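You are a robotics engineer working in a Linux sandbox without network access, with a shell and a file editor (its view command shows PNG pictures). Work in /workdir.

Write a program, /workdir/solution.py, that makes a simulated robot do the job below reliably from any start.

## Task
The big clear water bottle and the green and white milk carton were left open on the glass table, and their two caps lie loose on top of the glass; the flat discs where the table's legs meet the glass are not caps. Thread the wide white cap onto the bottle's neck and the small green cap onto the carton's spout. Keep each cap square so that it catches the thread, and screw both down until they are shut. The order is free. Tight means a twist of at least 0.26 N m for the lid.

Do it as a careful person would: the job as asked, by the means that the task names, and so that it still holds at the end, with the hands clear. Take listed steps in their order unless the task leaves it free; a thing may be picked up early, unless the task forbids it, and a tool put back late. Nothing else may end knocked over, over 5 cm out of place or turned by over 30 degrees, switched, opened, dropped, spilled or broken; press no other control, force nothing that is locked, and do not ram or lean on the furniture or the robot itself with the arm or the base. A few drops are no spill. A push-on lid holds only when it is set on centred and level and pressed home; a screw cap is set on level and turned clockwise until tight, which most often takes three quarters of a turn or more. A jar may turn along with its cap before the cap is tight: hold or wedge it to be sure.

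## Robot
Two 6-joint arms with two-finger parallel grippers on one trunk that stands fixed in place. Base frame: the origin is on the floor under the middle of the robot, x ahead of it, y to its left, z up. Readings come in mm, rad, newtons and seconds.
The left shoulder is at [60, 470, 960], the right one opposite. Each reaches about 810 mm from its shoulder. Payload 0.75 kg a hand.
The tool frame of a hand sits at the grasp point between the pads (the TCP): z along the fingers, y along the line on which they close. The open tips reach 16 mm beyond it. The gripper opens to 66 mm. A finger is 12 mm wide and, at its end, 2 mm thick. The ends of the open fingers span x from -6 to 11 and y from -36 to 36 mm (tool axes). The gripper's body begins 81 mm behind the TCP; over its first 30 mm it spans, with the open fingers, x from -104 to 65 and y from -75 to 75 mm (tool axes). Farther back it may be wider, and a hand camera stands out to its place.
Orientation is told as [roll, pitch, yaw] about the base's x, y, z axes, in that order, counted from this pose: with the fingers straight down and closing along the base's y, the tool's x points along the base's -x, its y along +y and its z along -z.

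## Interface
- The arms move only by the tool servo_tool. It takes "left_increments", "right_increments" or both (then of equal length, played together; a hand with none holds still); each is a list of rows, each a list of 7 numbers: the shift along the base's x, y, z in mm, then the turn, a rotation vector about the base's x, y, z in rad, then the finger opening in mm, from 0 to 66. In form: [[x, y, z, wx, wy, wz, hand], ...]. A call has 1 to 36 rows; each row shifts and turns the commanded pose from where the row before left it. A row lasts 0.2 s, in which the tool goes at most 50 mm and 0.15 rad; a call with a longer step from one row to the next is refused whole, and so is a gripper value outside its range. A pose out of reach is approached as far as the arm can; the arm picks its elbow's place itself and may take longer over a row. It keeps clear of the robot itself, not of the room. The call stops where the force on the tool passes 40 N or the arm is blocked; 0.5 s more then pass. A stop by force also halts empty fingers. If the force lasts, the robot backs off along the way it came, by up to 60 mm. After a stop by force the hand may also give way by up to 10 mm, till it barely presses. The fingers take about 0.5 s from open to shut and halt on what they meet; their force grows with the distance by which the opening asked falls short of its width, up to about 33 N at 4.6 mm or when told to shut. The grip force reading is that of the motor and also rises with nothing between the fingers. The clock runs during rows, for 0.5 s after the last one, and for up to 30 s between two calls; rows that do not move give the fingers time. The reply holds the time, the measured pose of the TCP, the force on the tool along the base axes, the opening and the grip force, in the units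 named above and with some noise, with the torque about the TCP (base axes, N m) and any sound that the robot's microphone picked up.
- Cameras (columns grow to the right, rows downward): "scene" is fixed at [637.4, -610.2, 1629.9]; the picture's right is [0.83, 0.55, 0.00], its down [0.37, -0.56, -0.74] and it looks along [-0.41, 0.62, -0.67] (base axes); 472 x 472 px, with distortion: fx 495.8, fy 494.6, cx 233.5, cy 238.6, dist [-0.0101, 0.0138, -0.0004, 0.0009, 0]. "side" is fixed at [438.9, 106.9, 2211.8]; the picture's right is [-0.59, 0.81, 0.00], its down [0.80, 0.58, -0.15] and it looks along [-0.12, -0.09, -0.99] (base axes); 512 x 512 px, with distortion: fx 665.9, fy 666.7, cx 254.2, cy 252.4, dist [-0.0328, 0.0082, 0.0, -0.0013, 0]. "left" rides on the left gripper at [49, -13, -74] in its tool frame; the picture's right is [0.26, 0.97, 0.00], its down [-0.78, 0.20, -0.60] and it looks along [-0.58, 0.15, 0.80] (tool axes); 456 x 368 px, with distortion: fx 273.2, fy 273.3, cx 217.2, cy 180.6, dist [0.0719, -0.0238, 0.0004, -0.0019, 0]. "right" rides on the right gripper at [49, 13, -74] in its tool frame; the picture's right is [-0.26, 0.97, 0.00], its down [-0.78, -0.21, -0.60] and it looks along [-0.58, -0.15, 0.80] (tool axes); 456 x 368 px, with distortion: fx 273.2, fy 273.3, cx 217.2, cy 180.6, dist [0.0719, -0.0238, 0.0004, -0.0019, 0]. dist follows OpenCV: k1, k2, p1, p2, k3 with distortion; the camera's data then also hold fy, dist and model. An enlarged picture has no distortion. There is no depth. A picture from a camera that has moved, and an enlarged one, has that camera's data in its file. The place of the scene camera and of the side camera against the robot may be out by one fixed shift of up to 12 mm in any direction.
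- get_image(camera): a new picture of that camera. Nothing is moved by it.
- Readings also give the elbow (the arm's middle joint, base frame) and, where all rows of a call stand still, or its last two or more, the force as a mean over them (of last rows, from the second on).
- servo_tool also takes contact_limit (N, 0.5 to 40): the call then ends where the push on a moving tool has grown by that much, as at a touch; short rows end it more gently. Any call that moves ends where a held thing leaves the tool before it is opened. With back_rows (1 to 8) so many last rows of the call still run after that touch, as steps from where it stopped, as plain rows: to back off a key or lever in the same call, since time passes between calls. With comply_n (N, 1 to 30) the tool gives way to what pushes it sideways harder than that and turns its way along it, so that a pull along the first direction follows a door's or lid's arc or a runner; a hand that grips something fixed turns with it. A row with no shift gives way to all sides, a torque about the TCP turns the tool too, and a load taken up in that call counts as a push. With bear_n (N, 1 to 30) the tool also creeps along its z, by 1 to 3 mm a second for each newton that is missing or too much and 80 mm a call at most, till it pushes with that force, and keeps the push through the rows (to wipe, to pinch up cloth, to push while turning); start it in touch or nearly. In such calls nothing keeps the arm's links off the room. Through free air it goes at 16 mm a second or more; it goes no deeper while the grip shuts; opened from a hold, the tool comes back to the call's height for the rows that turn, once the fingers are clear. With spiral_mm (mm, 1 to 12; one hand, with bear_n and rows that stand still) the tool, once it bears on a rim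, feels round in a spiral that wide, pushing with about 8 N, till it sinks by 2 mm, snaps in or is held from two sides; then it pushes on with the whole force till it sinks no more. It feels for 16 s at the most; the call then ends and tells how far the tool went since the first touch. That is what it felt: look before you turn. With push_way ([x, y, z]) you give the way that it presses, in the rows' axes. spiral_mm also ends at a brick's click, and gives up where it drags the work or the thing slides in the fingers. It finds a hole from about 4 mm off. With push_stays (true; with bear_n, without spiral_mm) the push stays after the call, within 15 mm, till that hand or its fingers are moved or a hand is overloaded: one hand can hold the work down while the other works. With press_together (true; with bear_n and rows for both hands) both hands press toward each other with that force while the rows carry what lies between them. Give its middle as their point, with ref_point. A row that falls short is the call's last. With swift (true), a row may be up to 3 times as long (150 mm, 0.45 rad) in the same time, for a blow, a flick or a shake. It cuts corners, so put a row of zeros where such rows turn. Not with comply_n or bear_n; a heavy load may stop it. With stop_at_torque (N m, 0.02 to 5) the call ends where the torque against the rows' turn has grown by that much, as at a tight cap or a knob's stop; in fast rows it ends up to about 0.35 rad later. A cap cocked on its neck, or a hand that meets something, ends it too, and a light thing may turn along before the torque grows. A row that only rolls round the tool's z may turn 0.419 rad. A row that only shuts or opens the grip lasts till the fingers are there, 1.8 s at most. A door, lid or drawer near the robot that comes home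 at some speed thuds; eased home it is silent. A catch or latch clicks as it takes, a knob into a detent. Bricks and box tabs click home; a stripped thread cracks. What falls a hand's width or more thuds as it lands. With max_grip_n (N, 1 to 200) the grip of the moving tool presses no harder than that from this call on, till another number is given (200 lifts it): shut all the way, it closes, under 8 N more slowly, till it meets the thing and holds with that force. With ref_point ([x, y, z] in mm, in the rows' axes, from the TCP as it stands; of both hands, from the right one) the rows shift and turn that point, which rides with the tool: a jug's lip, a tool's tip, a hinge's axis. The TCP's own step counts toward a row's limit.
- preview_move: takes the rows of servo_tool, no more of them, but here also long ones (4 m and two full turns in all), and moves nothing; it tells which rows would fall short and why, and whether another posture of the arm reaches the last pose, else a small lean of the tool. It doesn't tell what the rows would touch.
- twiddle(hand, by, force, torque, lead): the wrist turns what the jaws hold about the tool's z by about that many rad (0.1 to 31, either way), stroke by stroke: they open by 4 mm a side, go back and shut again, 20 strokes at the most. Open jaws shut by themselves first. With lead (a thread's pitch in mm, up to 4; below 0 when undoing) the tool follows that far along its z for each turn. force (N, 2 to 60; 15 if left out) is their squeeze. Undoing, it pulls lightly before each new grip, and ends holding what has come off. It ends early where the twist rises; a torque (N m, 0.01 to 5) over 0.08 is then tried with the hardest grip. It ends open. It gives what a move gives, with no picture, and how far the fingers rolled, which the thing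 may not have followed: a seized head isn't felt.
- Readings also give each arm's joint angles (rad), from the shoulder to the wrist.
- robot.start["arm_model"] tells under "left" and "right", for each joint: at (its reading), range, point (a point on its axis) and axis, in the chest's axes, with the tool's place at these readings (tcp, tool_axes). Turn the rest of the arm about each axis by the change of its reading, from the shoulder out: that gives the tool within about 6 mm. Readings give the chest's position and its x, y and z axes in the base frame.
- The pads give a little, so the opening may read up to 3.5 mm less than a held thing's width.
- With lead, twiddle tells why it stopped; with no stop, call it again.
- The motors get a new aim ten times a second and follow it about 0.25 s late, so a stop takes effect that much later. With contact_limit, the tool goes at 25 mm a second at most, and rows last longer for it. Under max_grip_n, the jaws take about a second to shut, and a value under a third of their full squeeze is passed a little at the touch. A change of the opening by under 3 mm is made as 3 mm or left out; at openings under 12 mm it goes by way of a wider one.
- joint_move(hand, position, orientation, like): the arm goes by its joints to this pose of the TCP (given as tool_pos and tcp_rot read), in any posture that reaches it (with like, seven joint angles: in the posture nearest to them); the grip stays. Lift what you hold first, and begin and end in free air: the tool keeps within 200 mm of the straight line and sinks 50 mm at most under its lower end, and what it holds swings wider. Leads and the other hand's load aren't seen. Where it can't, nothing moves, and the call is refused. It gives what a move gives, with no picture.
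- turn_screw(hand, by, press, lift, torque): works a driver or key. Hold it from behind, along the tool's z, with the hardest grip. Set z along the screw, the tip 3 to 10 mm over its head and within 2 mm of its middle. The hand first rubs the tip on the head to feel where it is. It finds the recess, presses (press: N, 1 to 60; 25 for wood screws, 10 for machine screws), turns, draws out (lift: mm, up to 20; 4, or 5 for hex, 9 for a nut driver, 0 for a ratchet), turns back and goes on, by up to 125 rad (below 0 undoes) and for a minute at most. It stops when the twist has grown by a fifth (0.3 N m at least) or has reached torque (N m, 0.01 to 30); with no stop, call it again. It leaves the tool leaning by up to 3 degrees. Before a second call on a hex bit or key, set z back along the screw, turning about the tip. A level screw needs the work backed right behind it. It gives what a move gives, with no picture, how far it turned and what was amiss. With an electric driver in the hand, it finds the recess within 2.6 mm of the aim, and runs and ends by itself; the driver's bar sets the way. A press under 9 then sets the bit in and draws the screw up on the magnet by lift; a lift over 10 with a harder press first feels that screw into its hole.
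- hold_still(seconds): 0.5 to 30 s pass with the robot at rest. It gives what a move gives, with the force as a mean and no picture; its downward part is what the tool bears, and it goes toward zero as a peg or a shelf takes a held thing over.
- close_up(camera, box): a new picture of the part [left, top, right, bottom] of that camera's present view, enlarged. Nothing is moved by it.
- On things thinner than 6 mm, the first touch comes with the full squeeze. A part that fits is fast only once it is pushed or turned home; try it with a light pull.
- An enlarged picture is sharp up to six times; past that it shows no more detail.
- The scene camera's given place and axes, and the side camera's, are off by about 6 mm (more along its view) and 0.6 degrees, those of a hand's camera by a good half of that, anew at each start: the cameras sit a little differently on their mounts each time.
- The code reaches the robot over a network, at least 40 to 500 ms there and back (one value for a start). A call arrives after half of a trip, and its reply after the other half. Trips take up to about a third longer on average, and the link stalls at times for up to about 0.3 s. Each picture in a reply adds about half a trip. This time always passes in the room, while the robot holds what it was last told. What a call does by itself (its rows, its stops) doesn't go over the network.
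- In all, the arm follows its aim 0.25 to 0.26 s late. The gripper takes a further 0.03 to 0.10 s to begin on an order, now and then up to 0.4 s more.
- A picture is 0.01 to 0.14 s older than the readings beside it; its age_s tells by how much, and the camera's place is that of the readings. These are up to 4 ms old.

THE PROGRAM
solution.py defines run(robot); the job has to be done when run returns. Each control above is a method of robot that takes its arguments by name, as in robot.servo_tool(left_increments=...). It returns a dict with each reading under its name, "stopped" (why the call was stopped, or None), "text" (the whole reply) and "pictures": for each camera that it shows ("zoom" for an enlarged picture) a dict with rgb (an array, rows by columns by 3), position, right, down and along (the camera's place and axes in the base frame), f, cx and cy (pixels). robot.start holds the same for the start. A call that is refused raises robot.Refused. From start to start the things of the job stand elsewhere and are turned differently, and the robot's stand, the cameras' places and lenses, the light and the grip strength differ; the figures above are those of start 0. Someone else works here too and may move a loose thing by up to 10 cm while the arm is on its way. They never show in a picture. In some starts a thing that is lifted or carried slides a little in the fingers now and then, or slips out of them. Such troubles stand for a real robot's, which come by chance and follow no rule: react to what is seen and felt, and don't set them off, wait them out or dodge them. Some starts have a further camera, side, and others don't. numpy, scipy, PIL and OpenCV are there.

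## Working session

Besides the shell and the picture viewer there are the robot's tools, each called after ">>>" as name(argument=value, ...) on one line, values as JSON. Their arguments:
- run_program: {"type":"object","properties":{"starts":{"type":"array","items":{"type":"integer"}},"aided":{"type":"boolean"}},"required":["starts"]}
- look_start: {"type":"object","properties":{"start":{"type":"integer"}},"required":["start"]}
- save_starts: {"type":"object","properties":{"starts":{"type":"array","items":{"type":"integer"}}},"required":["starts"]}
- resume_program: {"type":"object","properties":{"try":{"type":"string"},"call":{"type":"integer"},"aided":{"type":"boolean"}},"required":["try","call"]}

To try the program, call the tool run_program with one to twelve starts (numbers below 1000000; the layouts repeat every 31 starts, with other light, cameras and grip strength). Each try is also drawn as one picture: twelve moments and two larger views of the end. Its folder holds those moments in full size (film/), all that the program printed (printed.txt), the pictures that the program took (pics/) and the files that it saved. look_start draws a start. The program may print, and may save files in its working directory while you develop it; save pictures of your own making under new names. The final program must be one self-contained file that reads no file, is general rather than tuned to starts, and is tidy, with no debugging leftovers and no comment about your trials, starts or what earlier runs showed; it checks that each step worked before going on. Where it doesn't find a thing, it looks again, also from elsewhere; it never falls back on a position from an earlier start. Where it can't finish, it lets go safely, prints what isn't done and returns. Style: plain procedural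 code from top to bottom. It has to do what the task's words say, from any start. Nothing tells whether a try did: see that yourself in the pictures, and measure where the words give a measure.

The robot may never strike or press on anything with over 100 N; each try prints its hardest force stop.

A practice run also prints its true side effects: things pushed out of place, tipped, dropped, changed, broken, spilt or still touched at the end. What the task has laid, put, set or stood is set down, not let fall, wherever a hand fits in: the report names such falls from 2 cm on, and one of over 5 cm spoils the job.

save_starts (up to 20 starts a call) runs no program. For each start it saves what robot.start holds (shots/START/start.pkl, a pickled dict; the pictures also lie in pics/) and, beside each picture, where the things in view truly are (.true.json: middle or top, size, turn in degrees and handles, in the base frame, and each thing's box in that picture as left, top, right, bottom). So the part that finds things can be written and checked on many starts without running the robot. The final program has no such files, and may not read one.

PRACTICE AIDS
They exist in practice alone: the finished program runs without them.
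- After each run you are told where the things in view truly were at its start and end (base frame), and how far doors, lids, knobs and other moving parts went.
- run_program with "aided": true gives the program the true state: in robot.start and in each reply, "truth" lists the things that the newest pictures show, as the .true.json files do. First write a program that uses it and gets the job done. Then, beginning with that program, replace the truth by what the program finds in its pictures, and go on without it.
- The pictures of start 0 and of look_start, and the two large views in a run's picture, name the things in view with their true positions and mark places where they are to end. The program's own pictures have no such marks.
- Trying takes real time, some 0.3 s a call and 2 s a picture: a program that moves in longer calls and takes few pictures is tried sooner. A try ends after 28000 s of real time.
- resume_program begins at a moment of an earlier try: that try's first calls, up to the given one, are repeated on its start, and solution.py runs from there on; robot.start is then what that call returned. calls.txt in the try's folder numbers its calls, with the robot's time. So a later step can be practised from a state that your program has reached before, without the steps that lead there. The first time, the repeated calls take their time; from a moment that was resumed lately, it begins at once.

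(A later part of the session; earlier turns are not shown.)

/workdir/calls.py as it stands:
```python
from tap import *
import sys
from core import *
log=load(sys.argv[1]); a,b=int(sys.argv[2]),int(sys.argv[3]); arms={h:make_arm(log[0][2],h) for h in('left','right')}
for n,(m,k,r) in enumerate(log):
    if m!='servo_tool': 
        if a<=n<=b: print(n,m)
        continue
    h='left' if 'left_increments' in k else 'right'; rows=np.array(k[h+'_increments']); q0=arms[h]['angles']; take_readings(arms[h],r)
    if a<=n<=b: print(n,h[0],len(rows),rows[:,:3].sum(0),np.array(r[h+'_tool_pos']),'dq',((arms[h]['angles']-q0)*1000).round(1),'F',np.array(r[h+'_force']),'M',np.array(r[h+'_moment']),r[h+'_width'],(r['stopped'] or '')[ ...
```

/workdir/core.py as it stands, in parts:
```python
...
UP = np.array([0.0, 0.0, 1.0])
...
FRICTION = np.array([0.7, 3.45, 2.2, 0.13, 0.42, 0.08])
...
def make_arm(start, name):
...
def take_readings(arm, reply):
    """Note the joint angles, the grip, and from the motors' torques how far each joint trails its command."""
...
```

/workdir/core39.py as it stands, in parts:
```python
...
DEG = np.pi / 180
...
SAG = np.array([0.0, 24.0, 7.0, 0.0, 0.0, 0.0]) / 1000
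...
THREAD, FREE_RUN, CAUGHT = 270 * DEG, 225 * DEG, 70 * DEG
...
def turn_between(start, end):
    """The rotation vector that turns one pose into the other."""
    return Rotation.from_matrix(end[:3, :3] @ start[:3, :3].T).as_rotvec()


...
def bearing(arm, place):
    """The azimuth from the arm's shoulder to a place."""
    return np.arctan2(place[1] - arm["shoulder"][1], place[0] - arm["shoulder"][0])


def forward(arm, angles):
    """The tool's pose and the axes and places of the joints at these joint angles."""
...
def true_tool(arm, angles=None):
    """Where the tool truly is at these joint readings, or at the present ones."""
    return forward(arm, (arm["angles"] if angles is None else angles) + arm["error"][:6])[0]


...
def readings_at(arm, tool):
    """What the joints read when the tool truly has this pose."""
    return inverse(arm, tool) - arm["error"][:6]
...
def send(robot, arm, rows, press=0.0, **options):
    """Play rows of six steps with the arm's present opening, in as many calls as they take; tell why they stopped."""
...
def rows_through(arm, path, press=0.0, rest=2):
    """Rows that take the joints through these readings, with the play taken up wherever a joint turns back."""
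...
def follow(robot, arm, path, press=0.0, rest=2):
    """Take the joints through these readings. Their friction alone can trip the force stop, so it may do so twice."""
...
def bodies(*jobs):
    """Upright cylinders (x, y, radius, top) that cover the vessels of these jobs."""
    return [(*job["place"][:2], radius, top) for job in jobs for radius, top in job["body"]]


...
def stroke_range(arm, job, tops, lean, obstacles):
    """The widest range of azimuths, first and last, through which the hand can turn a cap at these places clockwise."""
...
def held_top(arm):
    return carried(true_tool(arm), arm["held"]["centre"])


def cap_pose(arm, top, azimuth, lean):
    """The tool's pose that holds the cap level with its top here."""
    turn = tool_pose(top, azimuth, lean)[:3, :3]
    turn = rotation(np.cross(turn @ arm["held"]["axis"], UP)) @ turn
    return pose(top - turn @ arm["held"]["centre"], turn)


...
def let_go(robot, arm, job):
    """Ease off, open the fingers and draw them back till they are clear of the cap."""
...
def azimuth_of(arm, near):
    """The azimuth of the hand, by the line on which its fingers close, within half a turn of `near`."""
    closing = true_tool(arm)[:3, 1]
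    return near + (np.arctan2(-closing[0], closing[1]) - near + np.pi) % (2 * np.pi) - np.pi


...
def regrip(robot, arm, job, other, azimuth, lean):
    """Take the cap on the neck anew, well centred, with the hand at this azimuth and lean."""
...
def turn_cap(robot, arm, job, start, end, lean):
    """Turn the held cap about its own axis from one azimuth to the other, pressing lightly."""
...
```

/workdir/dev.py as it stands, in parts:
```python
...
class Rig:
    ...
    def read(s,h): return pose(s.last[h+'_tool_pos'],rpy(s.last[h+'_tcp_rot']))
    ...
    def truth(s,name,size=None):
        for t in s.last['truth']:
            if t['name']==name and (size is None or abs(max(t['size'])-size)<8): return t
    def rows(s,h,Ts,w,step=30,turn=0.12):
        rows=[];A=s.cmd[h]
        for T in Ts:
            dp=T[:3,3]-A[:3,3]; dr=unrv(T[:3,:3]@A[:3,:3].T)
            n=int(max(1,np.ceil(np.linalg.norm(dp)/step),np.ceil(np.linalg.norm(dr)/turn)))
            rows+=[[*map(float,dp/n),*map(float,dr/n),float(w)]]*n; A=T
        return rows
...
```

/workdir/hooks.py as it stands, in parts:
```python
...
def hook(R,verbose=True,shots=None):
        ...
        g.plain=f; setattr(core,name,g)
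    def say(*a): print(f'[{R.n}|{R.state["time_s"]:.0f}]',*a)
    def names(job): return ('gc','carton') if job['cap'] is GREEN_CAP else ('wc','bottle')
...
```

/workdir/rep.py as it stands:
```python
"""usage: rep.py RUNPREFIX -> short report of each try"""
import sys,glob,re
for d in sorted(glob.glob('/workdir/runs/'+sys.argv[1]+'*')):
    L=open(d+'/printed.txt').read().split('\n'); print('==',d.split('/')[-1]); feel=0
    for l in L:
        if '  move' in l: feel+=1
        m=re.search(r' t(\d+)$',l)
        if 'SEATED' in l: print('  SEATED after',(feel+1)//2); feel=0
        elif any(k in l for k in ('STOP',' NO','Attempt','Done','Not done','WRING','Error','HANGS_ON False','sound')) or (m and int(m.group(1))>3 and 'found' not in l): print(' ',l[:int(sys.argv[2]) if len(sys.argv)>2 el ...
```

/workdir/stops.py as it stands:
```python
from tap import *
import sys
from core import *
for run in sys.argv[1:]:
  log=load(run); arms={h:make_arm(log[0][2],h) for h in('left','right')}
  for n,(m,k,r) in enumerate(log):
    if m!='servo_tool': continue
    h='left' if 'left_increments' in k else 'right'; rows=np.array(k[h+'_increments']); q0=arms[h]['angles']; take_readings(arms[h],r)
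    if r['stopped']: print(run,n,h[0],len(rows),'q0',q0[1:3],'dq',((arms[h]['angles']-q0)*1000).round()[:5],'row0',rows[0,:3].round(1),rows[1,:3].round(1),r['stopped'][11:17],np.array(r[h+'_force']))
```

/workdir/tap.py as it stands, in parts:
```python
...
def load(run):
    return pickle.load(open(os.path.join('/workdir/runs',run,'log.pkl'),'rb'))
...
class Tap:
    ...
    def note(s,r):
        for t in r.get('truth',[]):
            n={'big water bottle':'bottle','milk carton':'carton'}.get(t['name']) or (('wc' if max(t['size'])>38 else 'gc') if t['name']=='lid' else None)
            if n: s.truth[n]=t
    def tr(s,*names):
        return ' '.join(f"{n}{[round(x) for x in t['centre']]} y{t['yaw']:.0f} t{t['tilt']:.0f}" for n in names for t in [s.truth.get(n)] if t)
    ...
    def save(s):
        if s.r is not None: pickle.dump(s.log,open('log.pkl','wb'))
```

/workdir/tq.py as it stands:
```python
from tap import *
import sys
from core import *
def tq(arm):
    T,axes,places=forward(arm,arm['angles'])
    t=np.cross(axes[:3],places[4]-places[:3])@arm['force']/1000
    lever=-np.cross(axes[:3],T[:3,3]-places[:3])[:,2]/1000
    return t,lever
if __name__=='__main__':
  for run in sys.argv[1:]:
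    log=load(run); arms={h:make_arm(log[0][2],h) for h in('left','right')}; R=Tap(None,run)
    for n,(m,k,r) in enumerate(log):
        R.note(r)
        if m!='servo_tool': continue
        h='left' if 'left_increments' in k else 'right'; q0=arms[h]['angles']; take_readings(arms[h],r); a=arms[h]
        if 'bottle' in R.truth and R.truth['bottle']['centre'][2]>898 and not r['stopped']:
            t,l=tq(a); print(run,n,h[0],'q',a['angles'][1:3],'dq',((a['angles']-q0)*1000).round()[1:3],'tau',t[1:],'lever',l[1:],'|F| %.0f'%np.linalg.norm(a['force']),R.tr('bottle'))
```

```bash
cd /workdir; python - <<'E'
s=open('hooks.py').read()
s=s.replace("""    def say(*a): print(f'[{R.n}|{R.state["time_s"]:.0f}]',*a)""","""    out=open('dbg.txt','w',buffering=1)
    def say(*a): print(f'[{R.n}|{R.state["time_s"]:.0f}]',*a,file=out)
    def both(*a): say(*a); print(*[str(x)[:110] for x in a])
    core.print=both""")
open('hooks.py','w').write(s)
s=open('rep.py').read()
s=s.replace("L=open(d+'/printed.txt').read()","L=open(d+('/dbg.txt' if __import__('os').path.exists(d+'/dbg.txt') else '/printed.txt')).read()")
s=s.replace("print('  SEATED after',(feel+1)//2)","print('  UNSEATED' if 'UNSEATED' in l else '  SEATED','after',(feel+1)//2)")
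s=s.replace("print(' ',l[","print(' ',l.replace('the force on the tool passed its limit at 40 N (the reading','40N')[")
open('rep.py','w').write(s)
E
python rep.py 039 130; python stops.py 039_start3 039_start5 | cut -c1-170
```

```text
== 039_start19
  SEATED after 1
  [92|160] WRING  [391.8 206.5 988.2] tw 0.34 rel 270 turned 270 gc[391, 203, 981] y-156 t0 carton[391, 203, 866] y44 t0
  [129|220] measure 778 NO
  SEATED after 1
  [222|357] WRING  [ 350.4   67.6 1042.3] tw 0.59 rel 270 turned 270 wc[349, 66, 1027] y30 t0 bottle[349, 66, 894] y-106 t0
  Done: the green cap on the carton is shut, with a twist of 0.34 N m.
  Done: the white cap on the bottle is shut, with a twist of 0.59 N m.
== 039_start29
  [24|58] measure 761 NO
  SEATED after 1
  [63|119] HANGS_ON False [338.2 225.9 990.4] tw 0.00 rel 70 turned 70 gc[328, 223, 1009] y-109 t12 carton[332, 225, 866] y149 t0
  SEATED after 4
  [141|246] WRING  [347.2 223.4 976.6] tw 0.27 rel 271 turned 270 gc[340, 224, 980] y-8 t0 carton[340, 224, 865] y90 t0
  [162|278] WRING  [353.9 221.9 977.6] tw 0.42 rel 271 turned 270 gc[344, 224, 979] y-41 t0 carton[344, 224, 865] y57 t0
  [198|350] measure 778 NO
  SEATED after 5
  [315|536] WRING  [ 489.5  234.8 1039.6] tw 0.56 rel 269 turned 270 wc[482, 237, 1027] y63 t0 bottle[482, 237, 894] y134 t0
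  Done: the green cap on the carton is shut, with a twist of 0.42 N m.
  Done: the white cap on the bottle is shut, with a twist of 0.56 N m.
== 039_start3
  UNSEATED after 7
  UNSEATED after 7
  SEATED after 1
  [181|283] WRING  [460.3 159.4 987.7] tw 0.34 rel 270 turned 270 gc[461, 161, 981] y-162 t0 carton[461, 161, 866] y-54 t0
  [226|361] measure 778 NO
  SEATED after 1
  [282|437] STOP stopped in row 3 (right hand): 40N []
  [283|439] STOP stopped in row 7 (right hand): 40N []
  [284|441] STOP stopped in row 8 (right hand): 40N []
  Attempt 1 at the white cap on the bottle failed: the right arm was stopped: stopped in row 8 (right hand): 40Ns are from after the
  [316|504] STOP stopped in row 6 (right hand): 40N []
  [317|506] STOP stopped in row 7 (right hand): 40N []
  [318|508] STOP stopped in row 7 (right hand): 40N []
  Attempt 2 at the white cap on the bottle failed: the right arm was stopped: stopped in row 7 (right hand): 40Ns are from after the
  [345|565] STOP stopped in row 4 (right hand): 40N []
  [346|567] STOP stopped in row 7 (right hand): 40N []
  [347|569] STOP stopped in row 7 (right hand): 40N []
  Attempt 3 at the white cap on the bottle failed: the right arm was stopped: stopped in row 7 (right hand): 40Ns are from after the
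  [424|701] WRING  [ 348.8  -76.9 1041.8] tw 0.61 rel 269 turned 270 wc[345, -77, 1027] y-35 t0 bottle[345, -77, 894] y-102 t0
  Done: the green cap on the carton is shut, with a twist of 0.34 N m.
  Done: the white cap on the bottle is shut, with a twist of 0.61 N m.
== 039_start5
  [24|53] measure 761 NO
  UNSEATED after 7
  SEATED after 3
  [172|257] WRING  [332.4 193.5 988. ] tw 0.45 rel 271 turned 270 gc[330, 198, 981] y46 t0 carton[330, 198, 866] y-34 t0
  [219|338] measure 778 NO
  UNSEATED after 7
  SEATED after 2
  [325|474] STOP stopped in row 3 (right hand): 40N []
  [326|475] STOP stopped in row 5 (right hand): 40N []
  [327|477] STOP stopped in row 8 (right hand): 40N []
  Attempt 1 at the white cap on the bottle failed: the right arm was stopped: stopped in row 8 (right hand): 40Ns are from after the
  [356|536] STOP stopped in row 3 (right hand): 40N []
  [357|538] STOP stopped in row 6 (right hand): 40N []
  [358|540] STOP stopped in row 7 (right hand): 40N []
  Attempt 2 at the white cap on the bottle failed: the right arm was stopped: stopped in row 7 (right hand): 40Ns are from after the
  [397|609] STOP stopped in row 3 (right hand): 40N []
  [398|611] STOP stopped in row 6 (right hand): 40N []
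  [399|613] STOP stopped in row 8 (right hand): 40N []
  Attempt 3 at the white cap on the bottle failed: the right arm was stopped: stopped in row 8 (right hand): 40Ns are from after the
  [437|682] STOP stopped in row 3 (right hand): 40N []
  [438|684] STOP stopped in row 7 (right hand): 40N []
  [439|686] STOP stopped in row 8 (right hand): 40N []
  Attempt 4 at the white cap on the bottle failed: the right arm was stopped: stopped in row 8 (right hand): 40Ns are from after the
  Done: the green cap on the carton is shut, with a twist of 0.45 N m.
  Not done: the white cap on the bottle is not tight.
039_start3 282 r 21 q0 [0.51 1.23] dq [-0. -1. 36.  5. -1.] row0 [ -3.2  -4.  -11.6] [-5.9 -2.7 -0.8] row 3  [-15.  -17.7 -12.8]
039_start3 283 r 24 q0 [0.51 1.26] dq [  2.  -6.  18. -22. -22.] row0 [-1.6 -1.3 13.8] [-1.6 -1.3 13.8] row 7  [-7.5 -9.9 -3.7]
039_start3 284 r 25 q0 [0.5  1.28] dq [-0. -8.  4. 11. 22.] row0 [-0.7 -1.3 13.5] [-0.7 -1.3 13.5] row 8  [-14.1 -16.3 -10.4]
039_start3 316 r 21 q0 [0.5  1.18] dq [  6. -26.  84. -10. -29.] row0 [ -1.4  -0.3 -13.7] [ -1.4  -0.3 -13.7] row 6  [-13.8 -17.3  -8.4]
039_start3 317 r 22 q0 [0.48 1.26] dq [  3. -14.  20.  -6.  -2.] row0 [-0.5 -1.2 13.2] [-0.5 -1.2 13.2] row 7  [-13.1 -16.5  -8.1]
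039_start3 318 r 21 q0 [0.47 1.28] dq [  2. -14.  17.   5.   4.] row0 [-0.6 -1.4 13.3] [-0.6 -1.4 13.3] row 7  [-14.5 -15.4  -7.6]
039_start3 345 r 16 q0 [0.46 1.21] dq [  1. -24.  76.   2. -26.] row0 [ -4.9  -3.8 -12.3] [-3.6 -4.2 -0.4] row 4  [-11.5 -15.1  -8. ]
039_start3 346 r 18 q0 [0.44 1.28] dq [  1. -20.  27.  -1.  -3.] row0 [-1.  -1.  12.8] [-1.  -1.  12.8] row 7  [-12.4 -15.5  -7.3]
039_start3 347 r 17 q0 [0.42 1.31] dq [  2. -15.  20.  -5.  -0.] row0 [-0.6 -1.1 13.4] [-0.6 -1.1 13.4] row 7  [-12.8 -15.2  -8.5]
039_start5 325 r 28 q0 [0.63 1.01] dq [ 1.  8. 26.  1. -3.] row0 [ -0.   -1.7 -12.2] [ -0.   -1.7 -12.2] row 3  [-15.8 -15.7 -14.7]
039_start5 326 r 29 q0 [0.63 1.04] dq [ -1. -13.  32.  -1. -16.] row0 [-2.1 -2.8 11.3] [-2.1 -2.8 11.3] row 5  [-17.5 -17.9  -8.6]
039_start5 327 r 31 q0 [0.62 1.07] dq [ -3. -10.  16.   9.   0.] row0 [-0.8 -1.2 12. ] [-0.8 -1.2 12. ] row 8  [-16.  -17.   -8.9]
039_start5 356 r 25 q0 [0.58 1.1 ] dq [  2. -11.  62.   3. -31.] row0 [-1.1 -5.8 -5.4] [-3.6 -4.4 -0.6] row 3  [-15.8 -15.9  -8.5]
039_start5 357 r 27 q0 [0.57 1.17] dq [ -2. -13.  15.   4.   8.] row0 [-1.9 -3.  12.8] [-1.9 -3.  12.8] row 6  [-14.1 -14.6  -7.4]
039_start5 358 r 27 q0 [0.56 1.18] dq [  1. -12.  17.  -8.  -4.] row0 [-0.7 -1.8 14.8] [-0.7 -1.8 14.8] row 7  [-15.4 -15.9  -6.8]
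039_start5 397 r 22 q0 [0.53 1.18] dq [ 1.  4. 32.  6. -8.] row0 [-3.9 -2.1 -7. ] [-4.4 -3.8 -0.8] row 3  [-15.3 -14.7 -13.9]
039_start5 398 r 25 q0 [0.53 1.22] dq [  5.  -8.  14. -24.  -7.] row0 [-2.2 -1.5 13.1] [-2.2 -1.5 13.1] row 6  [-14.2 -14.7  -9.2]
039_start5 399 r 26 q0 [0.52 1.23] dq [ -4. -12.  20.  20.  -3.] row0 [-1.  -1.6 12.5] [-1.  -1.6 12.5] row 8  [-14.3 -15.   -9.5]
039_start5 437 r 21 q0 [0.49 1.23] dq [  3.  -5.  46. -15. -12.] row0 [ -5.8  -0.6 -13.4] [-4.2 -3.6 -0.7] row 3  [-13.6 -14.9 -10.6]
039_start5 438 r 24 q0 [0.49 1.27] dq [ -2. -11.  19.  12. -10.] row0 [-1.2 -1.6 14.5] [-1.2 -1.6 14.5] row 7  [-14.1 -14.1  -7.8]
039_start5 439 r 24 q0 [0.48 1.29] dq [  7. -15.  20. -10.  -0.] row0 [-1.9 -1.1 12.7] [-1.9 -1.1 12.7] row 8  [-14.3 -15.3  -7.8]
```

```bash
cd /workdir; cat > t_tare.py <<'E'
from tap import *
import sys
from core import *
for run in sys.argv[1:]:
    log=load(run); arms={h:make_arm(log[0][2],h) for h in('left','right')}
    for n,(m,k,r) in enumerate(log):
        if m!='servo_tool': continue
        h='left' if 'left_increments' in k else 'right'; rows=np.array(k[h+'_increments']); a=arms[h]; f0=a['force']; q0=a['angles']; take_readings(a,r); f1=a['force']
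        if (np.linalg.norm(f1-f0)>42 or np.linalg.norm(f1)>36) and len(rows)>=5 and not r['stopped']: print(run[4:],n,h[0],len(rows),'q',q0[1:3],a['angles'][1:3],f0,f1,'d %.0f abs %.0f'%(np.linalg.norm(f1-f0),np.linalg.norm(f1)),'w',a['width'])
E
python t_tare.py 039_start3 039_start5 039_start19 039_start29 036_start2 | cut -c1-170 | head -40
```

```text
start3 9 l 13 q [-0.14  1.13] [0.62 0.74] [ 8.4 -5.3 12. ] [-20.   16.5 -13.5] d 44 abs 29 w 66.1
start3 12 l 19 q [0.62 0.74] [0.28 1.38] [-20.   16.5 -13.5] [ 12.7 -15.2   4.9] d 49 abs 20 w 66.1
start3 15 l 28 q [0.28 1.38] [0.59 0.81] [ 12.7 -15.2   4.9] [-17.5  13.8 -11.6] d 45 abs 25 w 66.1
start3 18 l 23 q [0.59 0.81] [0.27 1.39] [-17.5  13.8 -11.6] [ 15.7 -11.3   5.4] d 45 abs 20 w 66.1
start3 21 l 9 q [0.27 1.39] [0.66 0.66] [ 15.7 -11.3   5.4] [-20.2  17.2 -13.5] d 50 abs 30 w 66.1
start3 24 l 14 q [0.66 0.66] [0.48 1.14] [-20.2  17.2 -13.5] [ 11.8 -18.5   4.8] d 51 abs 22 w 45.0
start3 42 l 31 q [0.99 0.08] [0.86 0.52] [-12.4   9.7  -5.2] [ 23.2 -20.2   9.3] d 49 abs 32 w 26.1
start3 82 l 5 q [0.84 0.59] [0.82 0.63] [-22.2  19.5 -10.9] [ 22.5 -19.4  12.5] d 64 abs 32 w 25.9
start3 88 l 31 q [0.96 0.14] [0.85 0.55] [-16.8  14.5 -10.3] [ 19.6 -15.5   5.1] d 50 abs 26 w 25.9
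start3 95 l 5 q [0.83 0.6 ] [0.83 0.61] [-12.8  13.5  -5.2] [ 23.9 -19.5   8.7] d 51 abs 32 w 25.9
start3 100 l 5 q [0.83 0.6 ] [0.81 0.65] [-23.   18.7 -10.2] [ 23.5 -20.2  11.1] d 64 abs 33 w 25.9
start3 129 l 27 q [0.84 0.55] [1.01 0.1 ] [-23.6  19.4 -11.2] [11.  -8.9  2.3] d 47 abs 14 w 25.9
start3 135 l 9 q [0.85 0.59] [0.85 0.59] [ 24.8 -21.    9. ] [-17.3  15.1   2.7] d 56 abs 23 w 25.9
start3 139 l 6 q [0.88 0.48] [0.88 0.54] [-17.4  15.1 -12.2] [ 23.6 -20.2   4.9] d 57 abs 31 w 25.9
start3 148 l 14 q [0.94 0.36] [0.65 0.86] [-25.8  20.9 -12.1] [ 20.6 -16.6   6.4] d 62 abs 27 w 44.8
start3 182 l 5 q [0.73 0.81] [0.73 0.8 ] [ 11.4 -12.5  34.1] [-19.   14.7 -12.6] d 62 abs 27 w 25.9
start3 186 l 8 q [0.73 0.71] [0.61 0.95] [-20.   16.3 -12.2] [ 19.8 -15.2   6.5] d 54 abs 26 w 45.0
start3 205 r 8 q [0.24 0.62] [0.04 0.78] [ -6.2 -14.7 -20.6] [ 6.8 12.5 21.2] d 52 abs 26 w 66.1
start3 210 r 16 q [-0.14  1.14] [0.61 0.75] [10.   5.2 15.5] [-15.  -20.1 -12.8] d 45 abs 28 w 66.1
start3 213 r 12 q [0.61 0.75] [0.52 0.95] [-15.  -20.1 -12.8] [18.1 18.9  9. ] d 56 abs 28 w 66.1
start3 216 r 33 q [0.52 0.95] [0.63 0.71] [18.1 18.9  9. ] [-14.  -19.7 -11.7] d 54 abs 27 w 66.1
start3 219 r 16 q [0.63 0.71] [0.55 0.9 ] [-14.  -19.7 -11.7] [11.6 17.9  5.2] d 49 abs 22 w 66.1
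start3 222 r 13 q [0.55 0.9 ] [0.7 0.6] [11.6 17.9  5.2] [-16.1 -19.  -12.3] d 49 abs 28 w 66.1
start3 292 l 8 q [0.21 0.68] [0.05 0.76] [ -4.3  10.3 -12.1] [  6.8 -12.2  21.8] d 42 abs 26 w 45.2
start3 331 l 12 q [-0.14  1.11] [0.46 0.56] [ 9.9 -5.7 16.1] [-14.8  16.9 -20.7] d 50 abs 31 w 45.2
start3 333 l 30 q [0.46 0.56] [-0.17  1.39] [-14.8  16.9 -20.7] [11.6 -1.7  7.8] d 43 abs 14 w 45.2
start3 360 l 12 q [-0.15  1.14] [0.45 0.57] [ 9.9 -5.  15.8] [-13.9  16.3 -20.4] d 48 abs 30 w 45.2
start3 362 l 30 q [0.45 0.57] [-0.17  1.39] [-13.9  16.3 -20.4] [12.8 -1.8  9.2] d 44 abs 16 w 45.2
start3 408 r 9 q [0.71 0.59] [0.7 0.6] [-16.4 -23.  -14.8] [17.1 25.5 13. ] d 65 abs 33 w 65.5
start3 425 r 5 q [0.66 0.82] [0.66 0.8 ] [ 5.6  4.7 33.1] [-17.8 -23.6 -15.7] d 61 abs 33 w 44.5
start5 91 l 6 q [0.68 0.95] [0.67 0.98] [-11.7  14.8  -6.6] [ 14.3 -16.3   7.1] d 43 abs 23 w 26.1
start5 198 r 8 q [0.22 0.65] [0.07 0.73] [ -5.6 -11.9 -18.4] [ 7.9 12.1 21.3] d 48 abs 26 w 66.0
start5 203 r 16 q [-0.14  1.14] [0.63 0.79] [10.3  4.4 14.9] [-16.5 -17.7 -10.3] d 43 abs 26 w 66.0
start5 209 r 33 q [0.68 0.69] [0.67 0.68] [-20.8 -16.6 -12.3] [20.4 20.1 10.7] d 60 abs 31 w 66.0
start5 257 r 6 q [0.82 0.63] [0.8  0.68] [-14.9 -11.2  -6.3] [25.6 18.5  8. ] d 52 abs 33 w 43.9
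start5 284 r 7 q [0.82 0.6 ] [0.63 0.84] [-21.8 -19.1 -10. ] [21.9 15.8  8.3] d 59 abs 28 w 43.9
start5 287 r 9 q [0.63 0.84] [0.79 0.67] [21.9 15.8  8.3] [-21.1 -17.6  -7.7] d 57 abs 29 w 43.9
start5 340 l 12 q [-0.15  1.14] [0.47 0.54] [ 7.8 -5.5 14.4] [-13.4  15.4 -20. ] d 45 abs 29 w 45.2
start5 371 l 12 q [-0.14  1.14] [0.46 0.56] [ 8.4 -6.4 14.5] [-13.6  15.8 -19.7] d 46 abs 29 w 45.2
start5 407 l 8 q [0.2 0.7] [0.06 0.75] [ -5.3  11.8 -17.2] [  5.8 -10.8  19.1] d 44 abs 23 w 45.2
```

```bash
cd /workdir; python calls.py 039_start3 276 282 | cut -c1-200; cat > solution.py <<'E'
import sys; sys.path.insert(0,'/workdir')
from tap import *
import core39 as C
from core39 import *
from tq import tq
class Quit(BaseException): pass
def run(robot):
    R=Tap(robot,'039_start3',281); f=C.hangs_on
    def g(rb,arm,job):
        r=f(rb,arm,job)
        if R.n<281: return r
        def show(t,s): print(t,(s or '')[:18],true_tool(arm)[:3,3].round(1),(arm['angles'][1:3]*1000).round(),'F',round(np.linalg.norm(arm['force'])),'tau',tq(arm)[0][1:],'M %.2f'%(forward(arm,arm['angles'])[1][4]@arm['moment']),R.tr('bottle'))
        show('start',None)
        def jm(t,dq,n):
            q=arm['angles']+arm['lag']-SAG; rows=[]
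            for k in range(n):
                a,b=forward(arm,q)[0],forward(arm,q+dq)[0]; q=q+dq
                rows.append(np.r_[b[:3,3]-a[:3,3],turn_between(a,b)])
            s=send(R,arm,rows); show(t,s); return s
        S=np.array([0,-1,0,0,1,0])/1000; E=np.array([0,0,1,0,-1,0])/1000
        for t,dq,n in [('s10',S*10,1)]*4+[('e8',E*8,1)]*4+[('both',S*5+E*7,1)]*3+[('both x8',S*2+E*3,8),('both x8 faster',S*5+E*7,8),('both x5 fast',S*15+E*21,5)]:
            if jm(t,dq,n): break
        raise Quit
    C.hangs_on=g
    try: C.run(R)
    except Quit: pass
E
```

```text
276 r 10 [-2.94 -4.16 74.11] [ 427.4   -3.2 1040.2] dq [  0.6  -0.7 -48.6   7.1  67.4  -5.5] F [  4.4   3.9 -22.1] M [ 0.26 -0.33  0.01] 43.9  
277 r 4 [ 4.29 -1.   -3.42] [ 429.3   -4.  1042.1] dq [ -4.   -1.2  -1.9   3.9  -2.3 -13.8] F [  2.3   3.8 -20.2] M [ 0.13 -0.24  0.01] 43.9  
278 r 4 [-2.99  0.41 -4.33] [ 428.8   -3.2 1042.5] dq [  6.   -1.7   4.8 -26.   -9.8  31.1] F [18.5 23.  -7.1] M [-0.37  0.35 -0.04] 43.9  
279 r 4 [ 1.27 -1.01 14.54] [ 427.7   -2.6 1043.6] dq [ -1.4  -0.9  -3.1  19.7   5.2 -14.5] F [  9.2  15.3 -17.9] M [-0.32  0.17  0.01] 43.9  
280 r 3 [0.88 0.01 3.73] [ 429.5   -3.3 1045.4] dq [ -0.   -0.2  -4.2 -17.3   1.6  19.3] F [  7.   10.7 -20.7] M [-0.22  0.23  0.02] 43.9  
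281 close_up
282 r 21 [-73.43 -82.44 -24.59] [ 424.9   -8.3 1030.5] dq [ -0.   -1.4  35.7   5.4  -0.6 -11.6] F [-15.  -17.7 -12.8] M [ 0.35 -0.46  0.01] 43.9 stopped in row 3 (right hand): the force on the tool pa
```

>>> resume_program(try="039_start3", call=281, aided=true)

```text
start 3: the program ran to its end; ended at 453 s after 5 calls; force stops 1, the hardest at 40 N; side effects: water jug/cap is still touched; water jug/cap does not stay where it was left; picture: runs/040_start3/film.png
truly, at the start (base frame, mm): big water bottle middle [430.0, 0.0, 894.0], turned -90.0 degrees; milk carton middle [467.0, 146.0, 866.0], turned -35.0 degrees; lid middle [310.0, -130.0, 764.0], turned -90.0 degrees; lid middle [290.0, 100.0, 755.0], turned -90.0 degrees
truly, at the end (base frame, mm): big water bottle middle [424.0, -8.0, 911.0], turned -91.0 degrees; milk carton middle [466.0, 151.0, 866.0], turned -34.0 degrees; lid middle [428.0, -4.0, 1047.0], turned 176.0 degrees; lid middle [466.0, 151.0, 981.0], turned -142.0 degrees
start  [ 431.6   -1.9 1050.6] [ 511. 1225.] F 24 tau [11.99  5.5 ] M 0.31 bottle[431, -1, 911] y-92 t1
s10  [ 432.2   -2.4 1059.7] [ 500. 1218.] F 26 tau [12.25  4.5 ] M -0.40 bottle[431, -1, 920] y-91 t0
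s10  [ 431.2   -3.4 1058.8] [ 499. 1219.] F 30 tau [13.07  3.81] M -0.36 bottle[430, -3, 919] y-91 t1
s10  [ 430.5   -4.2 1058. ] [ 499. 1217.] F 36 tau [14.59  3.46] M -0.24 bottle[428, -4, 918] y-91 t1
s10  [ 429.6   -5.4 1056.3] [ 499. 1216.] F 38 tau [16.41  4.8 ] M -0.41 bottle[426, -7, 917] y-91 t2
e8 stopped in row 1 ( [ 429.1   -6.1 1051.4] [ 503. 1220.] F 4 tau [1.63 0.87] M -0.41 bottle[424, -8, 911] y-91 t2
```

```bash
cd /workdir; grep -n "TURN_CAP\|plan_carry\|SEATED" runs/039_start3/printed.txt | cut -c1-150 | sed -n 1,14p; cat > solution.py <<'E'
import sys; sys.path.insert(0,'/workdir')
from tap import *
import core39 as C
from core39 import *
class Quit(BaseException): pass
def run(robot):
    R=Tap(robot,'039_start3',CALL); f=C.bring_within_reach
    def g(rb,arm,job,other):
        if R.n<CALL: return f(rb,arm,job,other)
        z=R.truth['bottle']['yaw']-R.truth['wc']['yaw']-job['turned']/DEG
        def show(t,s=None): print(R.n,t,(s or '')[:18],held_top(arm).round(1),(arm['angles'][1:3]).round(2),'F',arm['force'].round(),'Mz %.2f'%arm['moment'][2],'turned %.0f rel %.0f'%(job['turned']/DEG,(R.truth['bottle']['yaw']-R.truth['wc']['yaw']-z)%360),R.tr('bottle'))
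        lean=45*DEG
        first,last=stroke_range(arm,job,[job['place']],lean,bodies(other)); b=bearing(arm,job['place']); print((first-b)/DEG,(last-b)/DEG)
        while job['turned']<FREE_RUN-5*DEG:
            regrip(R,arm,job,other,first,lean); turn_cap(R,arm,job,first,max(last,first-FREE_RUN+job['turned']),lean); show('free')
        for k in range(2):
            regrip(R,arm,job,other,b+8*DEG,lean); show('grip')
            for p in (10,20): follow(R,arm,[arm['angles']],p,1); show(f'press {p}')
            az=azimuth_of(arm,b)
            while az>last+5*DEG and job['turned']<THREAD+25*DEG:
                here=np.r_[job['place'][:2],held_top(arm)[2]]
                s=send(R,arm,rows_through(arm,[readings_at(arm,cap_pose(arm,here,a,lean)) for a in np.linspace(az,az-7*DEG,3)[1:]],22,1),22)
                job['turned']+=az-azimuth_of(arm,b); az=azimuth_of(arm,b); show('%.0f'%((az-b)/DEG),s)
            if job['turned']>=THREAD+25*DEG: break
        let_go(R,arm,job); print(R.tr('wc','bottle'))
        raise Quit
    C.bring_within_reach=g
    try: C.run(R)
    except Quit: pass
    finally: R.save()
E
```

```text
32:[84|133] UNSEATED rel 0 turned 0 gc[468, 146, 998] y130 t0 carton[467, 146, 866] y-35 t0
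50:[128|196] UNSEATED rel 0 turned 0 gc[468, 147, 1000] y128 t0 carton[471, 145, 866] y-35 t0
54:[134|213] SEATED rel 0 turned 0 gc[471, 145, 984] y127 t0 carton[471, 145, 867] y-35 t0
55:[136|217] TURN_CAP  [470.8 142.8 987.7] tw 0.00 rel 69 turned 71 gc[471, 145, 983] y57 t0 carton[471, 145, 867] y-36 t0
59:[144|231] TURN_CAP  [470.1 140.1 986.6] tw 0.00 rel 224 turned 225 gc[471, 143, 982] y-98 t1 carton[470, 144, 867] y-36 t1
60:[144|231] plan_carry [  41. -119.   10.]
82:[185|288] plan_carry [  42. -118.   10.]
110:[259|401] SEATED rel 0 turned 0 wc[430, 0, 1030] y-114 t0 bottle[430, 0, 894] y-90 t0
111:[263|409] TURN_CAP  [ 433.3    1.5 1044.4] tw 0.00 rel 69 turned 70 wc[429, 1, 1030] y176 t0 bottle[429, 0, 894] y-91 t0
112:[263|409] plan_carry [107.  -3.  50.]
125:[299|480] plan_carry [107.  -3.  45.]
137:[333|546] plan_carry [112.  -8.  40.]
149:[362|607] plan_carry [122. -18.  35.]
160:[404|673] TURN_CAP  [ 346.6  -78.8 1043.4] tw 0.00 rel 219 turned 225 wc[343, -79, 1028] y25 t0 bottle[343, -79, 894] y-92 t0
```

```bash
cd /workdir; sed -i 's/^class Quit/CALL=263\nclass Quit/' solution.py
```

```text
(no output)
```

>>> resume_program(try="039_start3", call=263, aided=true)

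```text
start 3: the program ran to its end; ended at 547 s after 81 calls; force stops 0; side effects: none; picture: runs/041_start3/film.png
truly, at the start (base frame, mm): big water bottle middle [430.0, 0.0, 894.0], turned -90.0 degrees; milk carton middle [467.0, 146.0, 866.0], turned -35.0 degrees; lid middle [310.0, -130.0, 764.0], turned -90.0 degrees; lid middle [290.0, 100.0, 755.0], turned -90.0 degrees
truly, at the end (base frame, mm): big water bottle middle [427.0, 6.0, 894.0], turned -117.0 degrees; milk carton middle [466.0, 151.0, 866.0], turned -34.0 degrees; lid middle [427.0, 6.0, 1027.0], turned -50.0 degrees; lid middle [466.0, 151.0, 981.0], turned -142.0 degrees
55.0 -55.0
279 free  [ 431.3    2.5 1043.5] [0.87 0.65] F [-11. -20.   2.] Mz 0.39 turned 180 rel 177 bottle[429, 1, 894] y-94 t0
303 free  [ 432.3    2.1 1042.4] [0.57 1.14] F [10.  8.  2.] Mz 0.00 turned 226 rel 224 bottle[429, 1, 894] y-94 t0
313 grip  [ 433.3    2.6 1041.8] [0.57 1.16] F [-0.  0.  5.] Mz 0.10 turned 226 rel 224 bottle[429, 1, 894] y-94 t0
314 press 10  [ 433.5    2.5 1041.9] [0.57 1.16] F [-9. -9. 13.] Mz -0.02 turned 226 rel 224 bottle[429, 1, 894] y-94 t0
315 press 20  [ 433.7    2.5 1041.8] [0.57 1.16] F [-1. -2. 28.] Mz 0.00 turned 226 rel 224 bottle[429, 1, 894] y-94 t0
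316 1  [ 433.6    2.5 1041.6] [0.56 1.16] F [11. 11. 18.] Mz 0.05 turned 233 rel 231 bottle[429, 1, 894] y-94 t0
317 -7  [ 434.     2.3 1041.6] [0.56 1.17] F [-14. -20.  18.] Mz 0.14 turned 241 rel 237 bottle[429, 1, 894] y-95 t0
318 -14  [ 433.8    2.4 1041.5] [0.58 1.14] F [-10. -18.  17.] Mz 0.25 turned 248 rel 244 bottle[429, 1, 894] y-95 t0
319 -21  [ 433.8    2.1 1041.4] [0.6  1.11] F [ -9. -21.  17.] Mz 0.45 turned 255 rel 251 bottle[429, 1, 894] y-95 t0
320 -28  [ 433.9    2.2 1041.5] [0.64 1.05] F [ -9. -21.  17.] Mz 0.63 turned 262 rel 258 bottle[429, 1, 894] y-95 t0
321 -35  [ 433.4    2.4 1041.5] [0.68 0.98] F [ -8. -21.  17.] Mz 0.73 turned 269 rel 263 bottle[429, 1, 894] y-97 t0
322 -42  [ 433.9    3.2 1041.5] [0.74 0.89] F [-10. -23.  17.] Mz 0.84 turned 276 rel 266 bottle[429, 2, 894] y-100 t0
323 -49  [ 433.9    3.3 1041.5] [0.8  0.77] F [-10. -24.  16.] Mz 0.72 turned 283 rel 269 bottle[429, 3, 894] y-104 t0
324 -55  [ 432.9    3.5 1041.5] [0.88 0.65] F [-10. -25.  15.] Mz 0.87 turned 289 rel 270 bottle[428, 3, 894] y-109 t0
338 grip  [ 432.7    6.8 1040.9] [0.58 1.13] F [-7. -9.  0.] Mz 0.07 turned 289 rel 270 bottle[428, 3, 894] y-110 t0
339 press 10  [ 433.2    6.9 1040.9] [0.58 1.13] F [ -7. -10.  13.] Mz 0.06 turned 289 rel 270 bottle[428, 3, 894] y-110 t0
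340 press 20  [ 433.6    6.7 1041. ] [0.58 1.13] F [-13. -13.  20.] Mz -0.20 turned 289 rel 270 bottle[428, 3, 894] y-110 t0
341 2  [ 432.1    8.8 1040.9] [0.58 1.13] F [13. 15. 20.] Mz 0.43 turned 296 rel 270 bottle[427, 6, 894] y-116 t0
wc[427, 6, 1027] y-50 t0 bottle[427, 6, 894] y-117 t0
```

```bash
cd /workdir; cat > t_tw.py <<'E'
from tap import *
import sys
from core import *
run,a,b,c,v=sys.argv[1],int(sys.argv[2]),int(sys.argv[3]),sys.argv[4],sys.argv[5]
log=load(run); arms={h:make_arm(log[0][2],h) for h in('left','right')}; R=Tap(None,run); z=float(sys.argv[6])
for n,(m,k,r) in enumerate(log):
    R.note(r)
    if m!='servo_tool': continue
    h='left' if 'left_increments' in k else 'right'; A=arms[h]; q0=A['angles']; take_readings(A,r)
    T,axes,_=forward(A,A['angles']); dq=A['angles']-q0
    if a<=n<=b and A['width']<46 and dq[5]>0.02:
        cc=np.linalg.solve(axes[3:].T,UP); t=axes[3:]@A['moment']
        print(n,'rel %.0f'%((R.truth[v]['yaw']-R.truth[c]['yaw']-z)%360),'c',cc,'dq',(dq[3:]*1000).round(),'tau',t,'M',A['moment'],'low %.2f'%(A['moment'][2]-FRICTION[3:]@abs(cc)),'roll %.2f'%((-t[2]-FRICTION[5])/-T[2,2]))
E
python t_tw.py 041_start3 259 341 wc bottle 24
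```

```text
260 rel 16 c [ 0.59  0.22 -1.14] dq [-186. -172.  367.] tau [0.56 0.04 0.23] M [0.36 0.43 0.08] low -0.18 roll -0.37
261 rel 34 c [ 0.68 -0.03 -1.22] dq [-253.  -65.  454.] tau [0.18 0.38 0.07] M [-0.19  0.38  0.03] low -0.17 roll -0.18
262 rel 51 c [ 0.57 -0.26 -1.12] dq [-237.   82.  428.] tau [0.12 0.16 0.04] M [-0.06  0.19 -0.02] low -0.29 roll -0.15
263 rel 69 c [ 0.39 -0.44 -0.96] dq [-187.  174.  376.] tau [ 0.38 -0.58  0.19] M [0.66 0.04 0.22] low -0.09 roll -0.33
274 rel 86 c [ 0.42  0.58 -0.94] dq [ -97. -326.  232.] tau [0.32 0.41 0.16] M [0.03 0.47 0.22] low -0.15 roll -0.33
275 rel 105 c [ 0.82  0.39 -1.32] dq [-220. -272.  409.] tau [-0.07  0.6   0.02] M [-0.46  0.37  0.15] low -0.22 roll -0.14
276 rel 123 c [ 1.11 -0.03 -1.6 ] dq [-432. -100.  628.] tau [-0.04 -0.1  -0.07] M [ 0.06 -0.09  0.06] low -0.23 roll -0.02
277 rel 140 c [ 0.78 -0.44 -1.28] dq [-422.  109.  619.] tau [ 0.11 -0.32  0.06] M [ 0.3  -0.04  0.15] low -0.24 roll -0.19
278 rel 158 c [ 0.4  -0.63 -0.91] dq [-225.  240.  405.] tau [ 0.19 -0.38  0.01] M [0.3  0.08 0.3 ] low -0.09 roll -0.13
279 rel 176 c [ 0.21 -0.68 -0.75] dq [-70. 350. 204.] tau [ 0.13 -0.43 -0.1 ] M [0.25 0.   0.39] low 0.02 roll 0.02
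301 rel 192 c [ 0.38  0.59 -0.91] dq [ -77. -274.  183.] tau [0.28 0.47 0.14] M [-0.04  0.48  0.26] low -0.11 roll -0.30
302 rel 207 c [ 0.65  0.48 -1.16] dq [-129. -242.  274.] tau [-0.05  0.41 -0.05] M [-0.26  0.23  0.23] low -0.15 roll -0.04
303 rel 223 c [ 1.03  0.2  -1.52] dq [-299. -155.  460.] tau [ 0.11 -0.26  0.04] M [ 0.28 -0.09  0.  ] low -0.34 roll -0.17
316 rel 230 c [ 1.14  0.01 -1.63] dq [-186.  -11.  267.] tau [ 0.16 -0.07  0.08] M [0.16 0.09 0.05] low -0.23 roll -0.22
317 rel 236 c [ 1.12 -0.2  -1.6 ] dq [-211.   -5.  291.] tau [ 0.1  -0.52  0.05] M [ 0.48 -0.19  0.14] low -0.22 roll -0.18
318 rel 243 c [ 0.93 -0.36 -1.42] dq [-171.   56.  246.] tau [ 0.05 -0.57 -0.  ] M [ 0.47 -0.21  0.25] low -0.14 roll -0.11
319 rel 250 c [ 0.74 -0.48 -1.23] dq [-135.   75.  208.] tau [ 0.15 -0.69 -0.  ] M [ 0.56 -0.09  0.45] low 0.05 roll -0.11
320 rel 257 c [ 0.56 -0.56 -1.06] dq [-92. 106. 165.] tau [ 0.25 -0.69 -0.1 ] M [0.49 0.09 0.63] low 0.24 roll 0.03
321 rel 262 c [ 0.43 -0.62 -0.94] dq [-67. 100. 132.] tau [ 0.35 -0.89 -0.04] M [0.66 0.12 0.73] low 0.34 roll -0.06
322 rel 265 c [ 0.33 -0.65 -0.85] dq [-42. 121. 101.] tau [ 0.26 -0.86 -0.23] M [0.49 0.09 0.84] low 0.46 roll 0.22
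323 rel 268 c [ 0.25 -0.67 -0.78] dq [-31. 128.  85.] tau [ 0.12 -0.83 -0.16] M [ 0.48 -0.09  0.72] low 0.34 roll 0.12
324 rel 269 c [ 0.2  -0.69 -0.74] dq [-24. 125.  59.] tau [ 0.47 -0.92 -0.19] M [0.6  0.19 0.87] low 0.49 roll 0.15
341 rel 269 c [ 1.1   0.02 -1.59] dq [-182.  -17.  252.] tau [ 0.42 -0.03  0.02] M [0.33 0.36 0.43] low 0.15 roll -0.14
```

```bash
cd /workdir; sed -n '/^\[3[0-9]|/,/^\[13[6]|/p' runs/039_start3/printed.txt | cut -c1-140 | head -48
```

```text
[36|68] held [-0.   0.   5.9] [-0.01  0.01 -1.  ] scale 0.999 fit [ 0.  -0.  -0.1] [0.4 0.3] m0.87 26.3
[38|70] held [-0.   0.   5.9] [-0.01  0.01 -1.  ] scale 0.999 fit [ 0.1 -0.1 -0.1] [-0.   1.3] m0.84 26.3
[38|70] FETCH_CAP  [466.7 144.  982.3] tw 0.00 rel 0 turned 0 gc[292, 97, 774] y-90 t1 carton[467, 146, 866] y-35 t0
[40|75] held [-0.2 -0.4  7.5] [-0.01  0.01 -1.  ] scale 0.999 fit [ 0.  -0.  -0.1] [ 1.1 -0.2] m0.77 26.1
[41|75] measure 983 ok [466.1 143.6 982.1] [-0.6 -0.3 -0.2] m0.96 s0.71
[46|87]   move [0.6 1.3 4.9] gc[467, 147, 988] y130 t4 carton[467, 146, 866] y-35 t0
[47|89]   move [-1.   0.3  4.4] gc[466, 146, 987] y130 t3 carton[467, 146, 866] y-35 t0
[50|92]   move [2.3 0.  6.3] gc[469, 145, 989] y130 t4 carton[467, 146, 866] y-35 t0
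[51|94]   move [ 1.  -1.5 15.4] gc[468, 144, 998] y130 t4 carton[467, 146, 866] y-35 t0
[61|105]   move [-2.1  0.5  5.9] gc[465, 146, 989] y130 t4 carton[467, 146, 866] y-35 t0
[62|106]   move [-2.4  0.1 11.9] gc[465, 145, 995] y130 t4 carton[467, 146, 866] y-35 t0
[69|114]   move [-0.   2.4  5. ] gc[467, 148, 988] y130 t3 carton[467, 146, 866] y-35 t0
[70|115]   move [ 0.5  0.4 11.6] gc[468, 146, 994] y130 t4 carton[467, 146, 866] y-35 t0
[72|118]   move [-0.8 -1.8  5.4] gc[466, 144, 988] y130 t1 carton[467, 146, 866] y-35 t0
[73|120]   move [ 0.3 -1.3 17.3] gc[467, 144, 1000] y130 t1 carton[467, 146, 866] y-35 t0
[77|124]   move [-1.3  0.7  5.5] gc[465, 146, 988] y130 t1 carton[467, 146, 866] y-35 t0
[78|126]   move [-0.3  1.1  9.2] gc[466, 147, 992] y130 t0 carton[467, 146, 866] y-35 t0
[82|130]   move [ 0.4 -1.2  5.6] gc[467, 144, 989] y130 t1 carton[467, 146, 867] y-35 t0
[83|132]   move [ 0.7 -0.1  8.7] gc[468, 145, 991] y130 t1 carton[467, 146, 866] y-35 t0
[84|133] UNSEATED rel 0 turned 0 gc[468, 146, 998] y130 t0 carton[467, 146, 866] y-35 t0
[86|139] held [ 0.4 -0.4 10.3] [-0.01  0.01 -1.  ] scale 0.999 fit [ 0.  -0.  -0.1] [0.2 0.5] m0.73 25.9
[87|139] measure 983 ok [466.  143.6 982.1] [-0.1 -0.1 -0.1] m0.97 s0.68
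[91|151]   move [-0.1  0.2  4.4] gc[466, 146, 988] y128 t0 carton[467, 146, 867] y-35 t0
[92|152]   move [-0.2  0.6 13.4] gc[466, 146, 997] y128 t0 carton[467, 146, 866] y-35 t0
[95|156]   move [2.7 1.3 4.5] gc[469, 147, 989] y128 t0 carton[467, 146, 866] y-35 t0
[96|157]   move [1.5 0.5 6.5] gc[468, 146, 990] y128 t0 carton[467, 146, 866] y-35 t0
[100|162]   move [-1.   0.8  4.5] gc[465, 146, 988] y128 t0 carton[467, 146, 867] y-35 t0
[101|163]   move [-1.8 -0.8 11.7] gc[465, 145, 996] y128 t0 carton[467, 146, 866] y-35 t0
[104|167]   move [1.6 1.2 4.1] gc[468, 147, 988] y128 t1 carton[467, 146, 867] y-35 t0
[105|169]   move [ 2.   0.4 16.6] gc[469, 146, 1001] y128 t1 carton[471, 145, 866] y-35 t0
[115|179] settle False 10 [-0.95 -1.01 -2.16] [-0.18 -0.1  -0.18]
[116|181]   move [-0.3 -1.8  4.4] gc[466, 144, 988] y128 t1 carton[471, 144, 867] y-35 t0
[117|182]   move [ 0.6 -1.3 14.4] gc[467, 144, 998] y128 t1 carton[471, 145, 866] y-35 t0
[119|185]   move [-0.6  1.1  4.5] gc[466, 147, 988] y128 t0 carton[471, 145, 867] y-35 t0
[120|187]   move [-0.6  1.8  7.9] gc[466, 148, 992] y128 t0 carton[471, 145, 866] y-35 t0
[126|194]   move [-0.2 -1.6  4.5] gc[467, 144, 988] y128 t0 carton[471, 144, 867] y-35 t0
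[127|195]   move [ 0.  -2.3 13.8] gc[467, 143, 998] y128 t1 carton[471, 145, 866] y-35 t0
[128|196] UNSEATED rel 0 turned 0 gc[468, 147, 1000] y128 t0 carton[471, 145, 866] y-35 t0
[130|202] held [ 0.2 -0.4 12.3] [-0.01  0.01 -1.  ] scale 0.999 fit [ 0.  -0.  -0.1] [ 1.3 -1.4] m0.80 25.9
[131|202] measure 983 ok [470.  142.2 982.6] [ 4.1 -1.4  0.3] m0.98 s0.49
[134|213]   move [0.  0.2 0.1] gc[471, 145, 984] y127 t0 carton[471, 145, 867] y-35 t0
[134|213] SEATED rel 0 turned 0 gc[471, 145, 984] y127 t0 carton[471, 145, 867] y-35 t0
[136|217] TURN_CAP  [470.8 142.8 987.7] tw 0.00 rel 69 turned 71 gc[471, 145, 983] y57 t0 carton[471, 145, 867] y-36 t0
```

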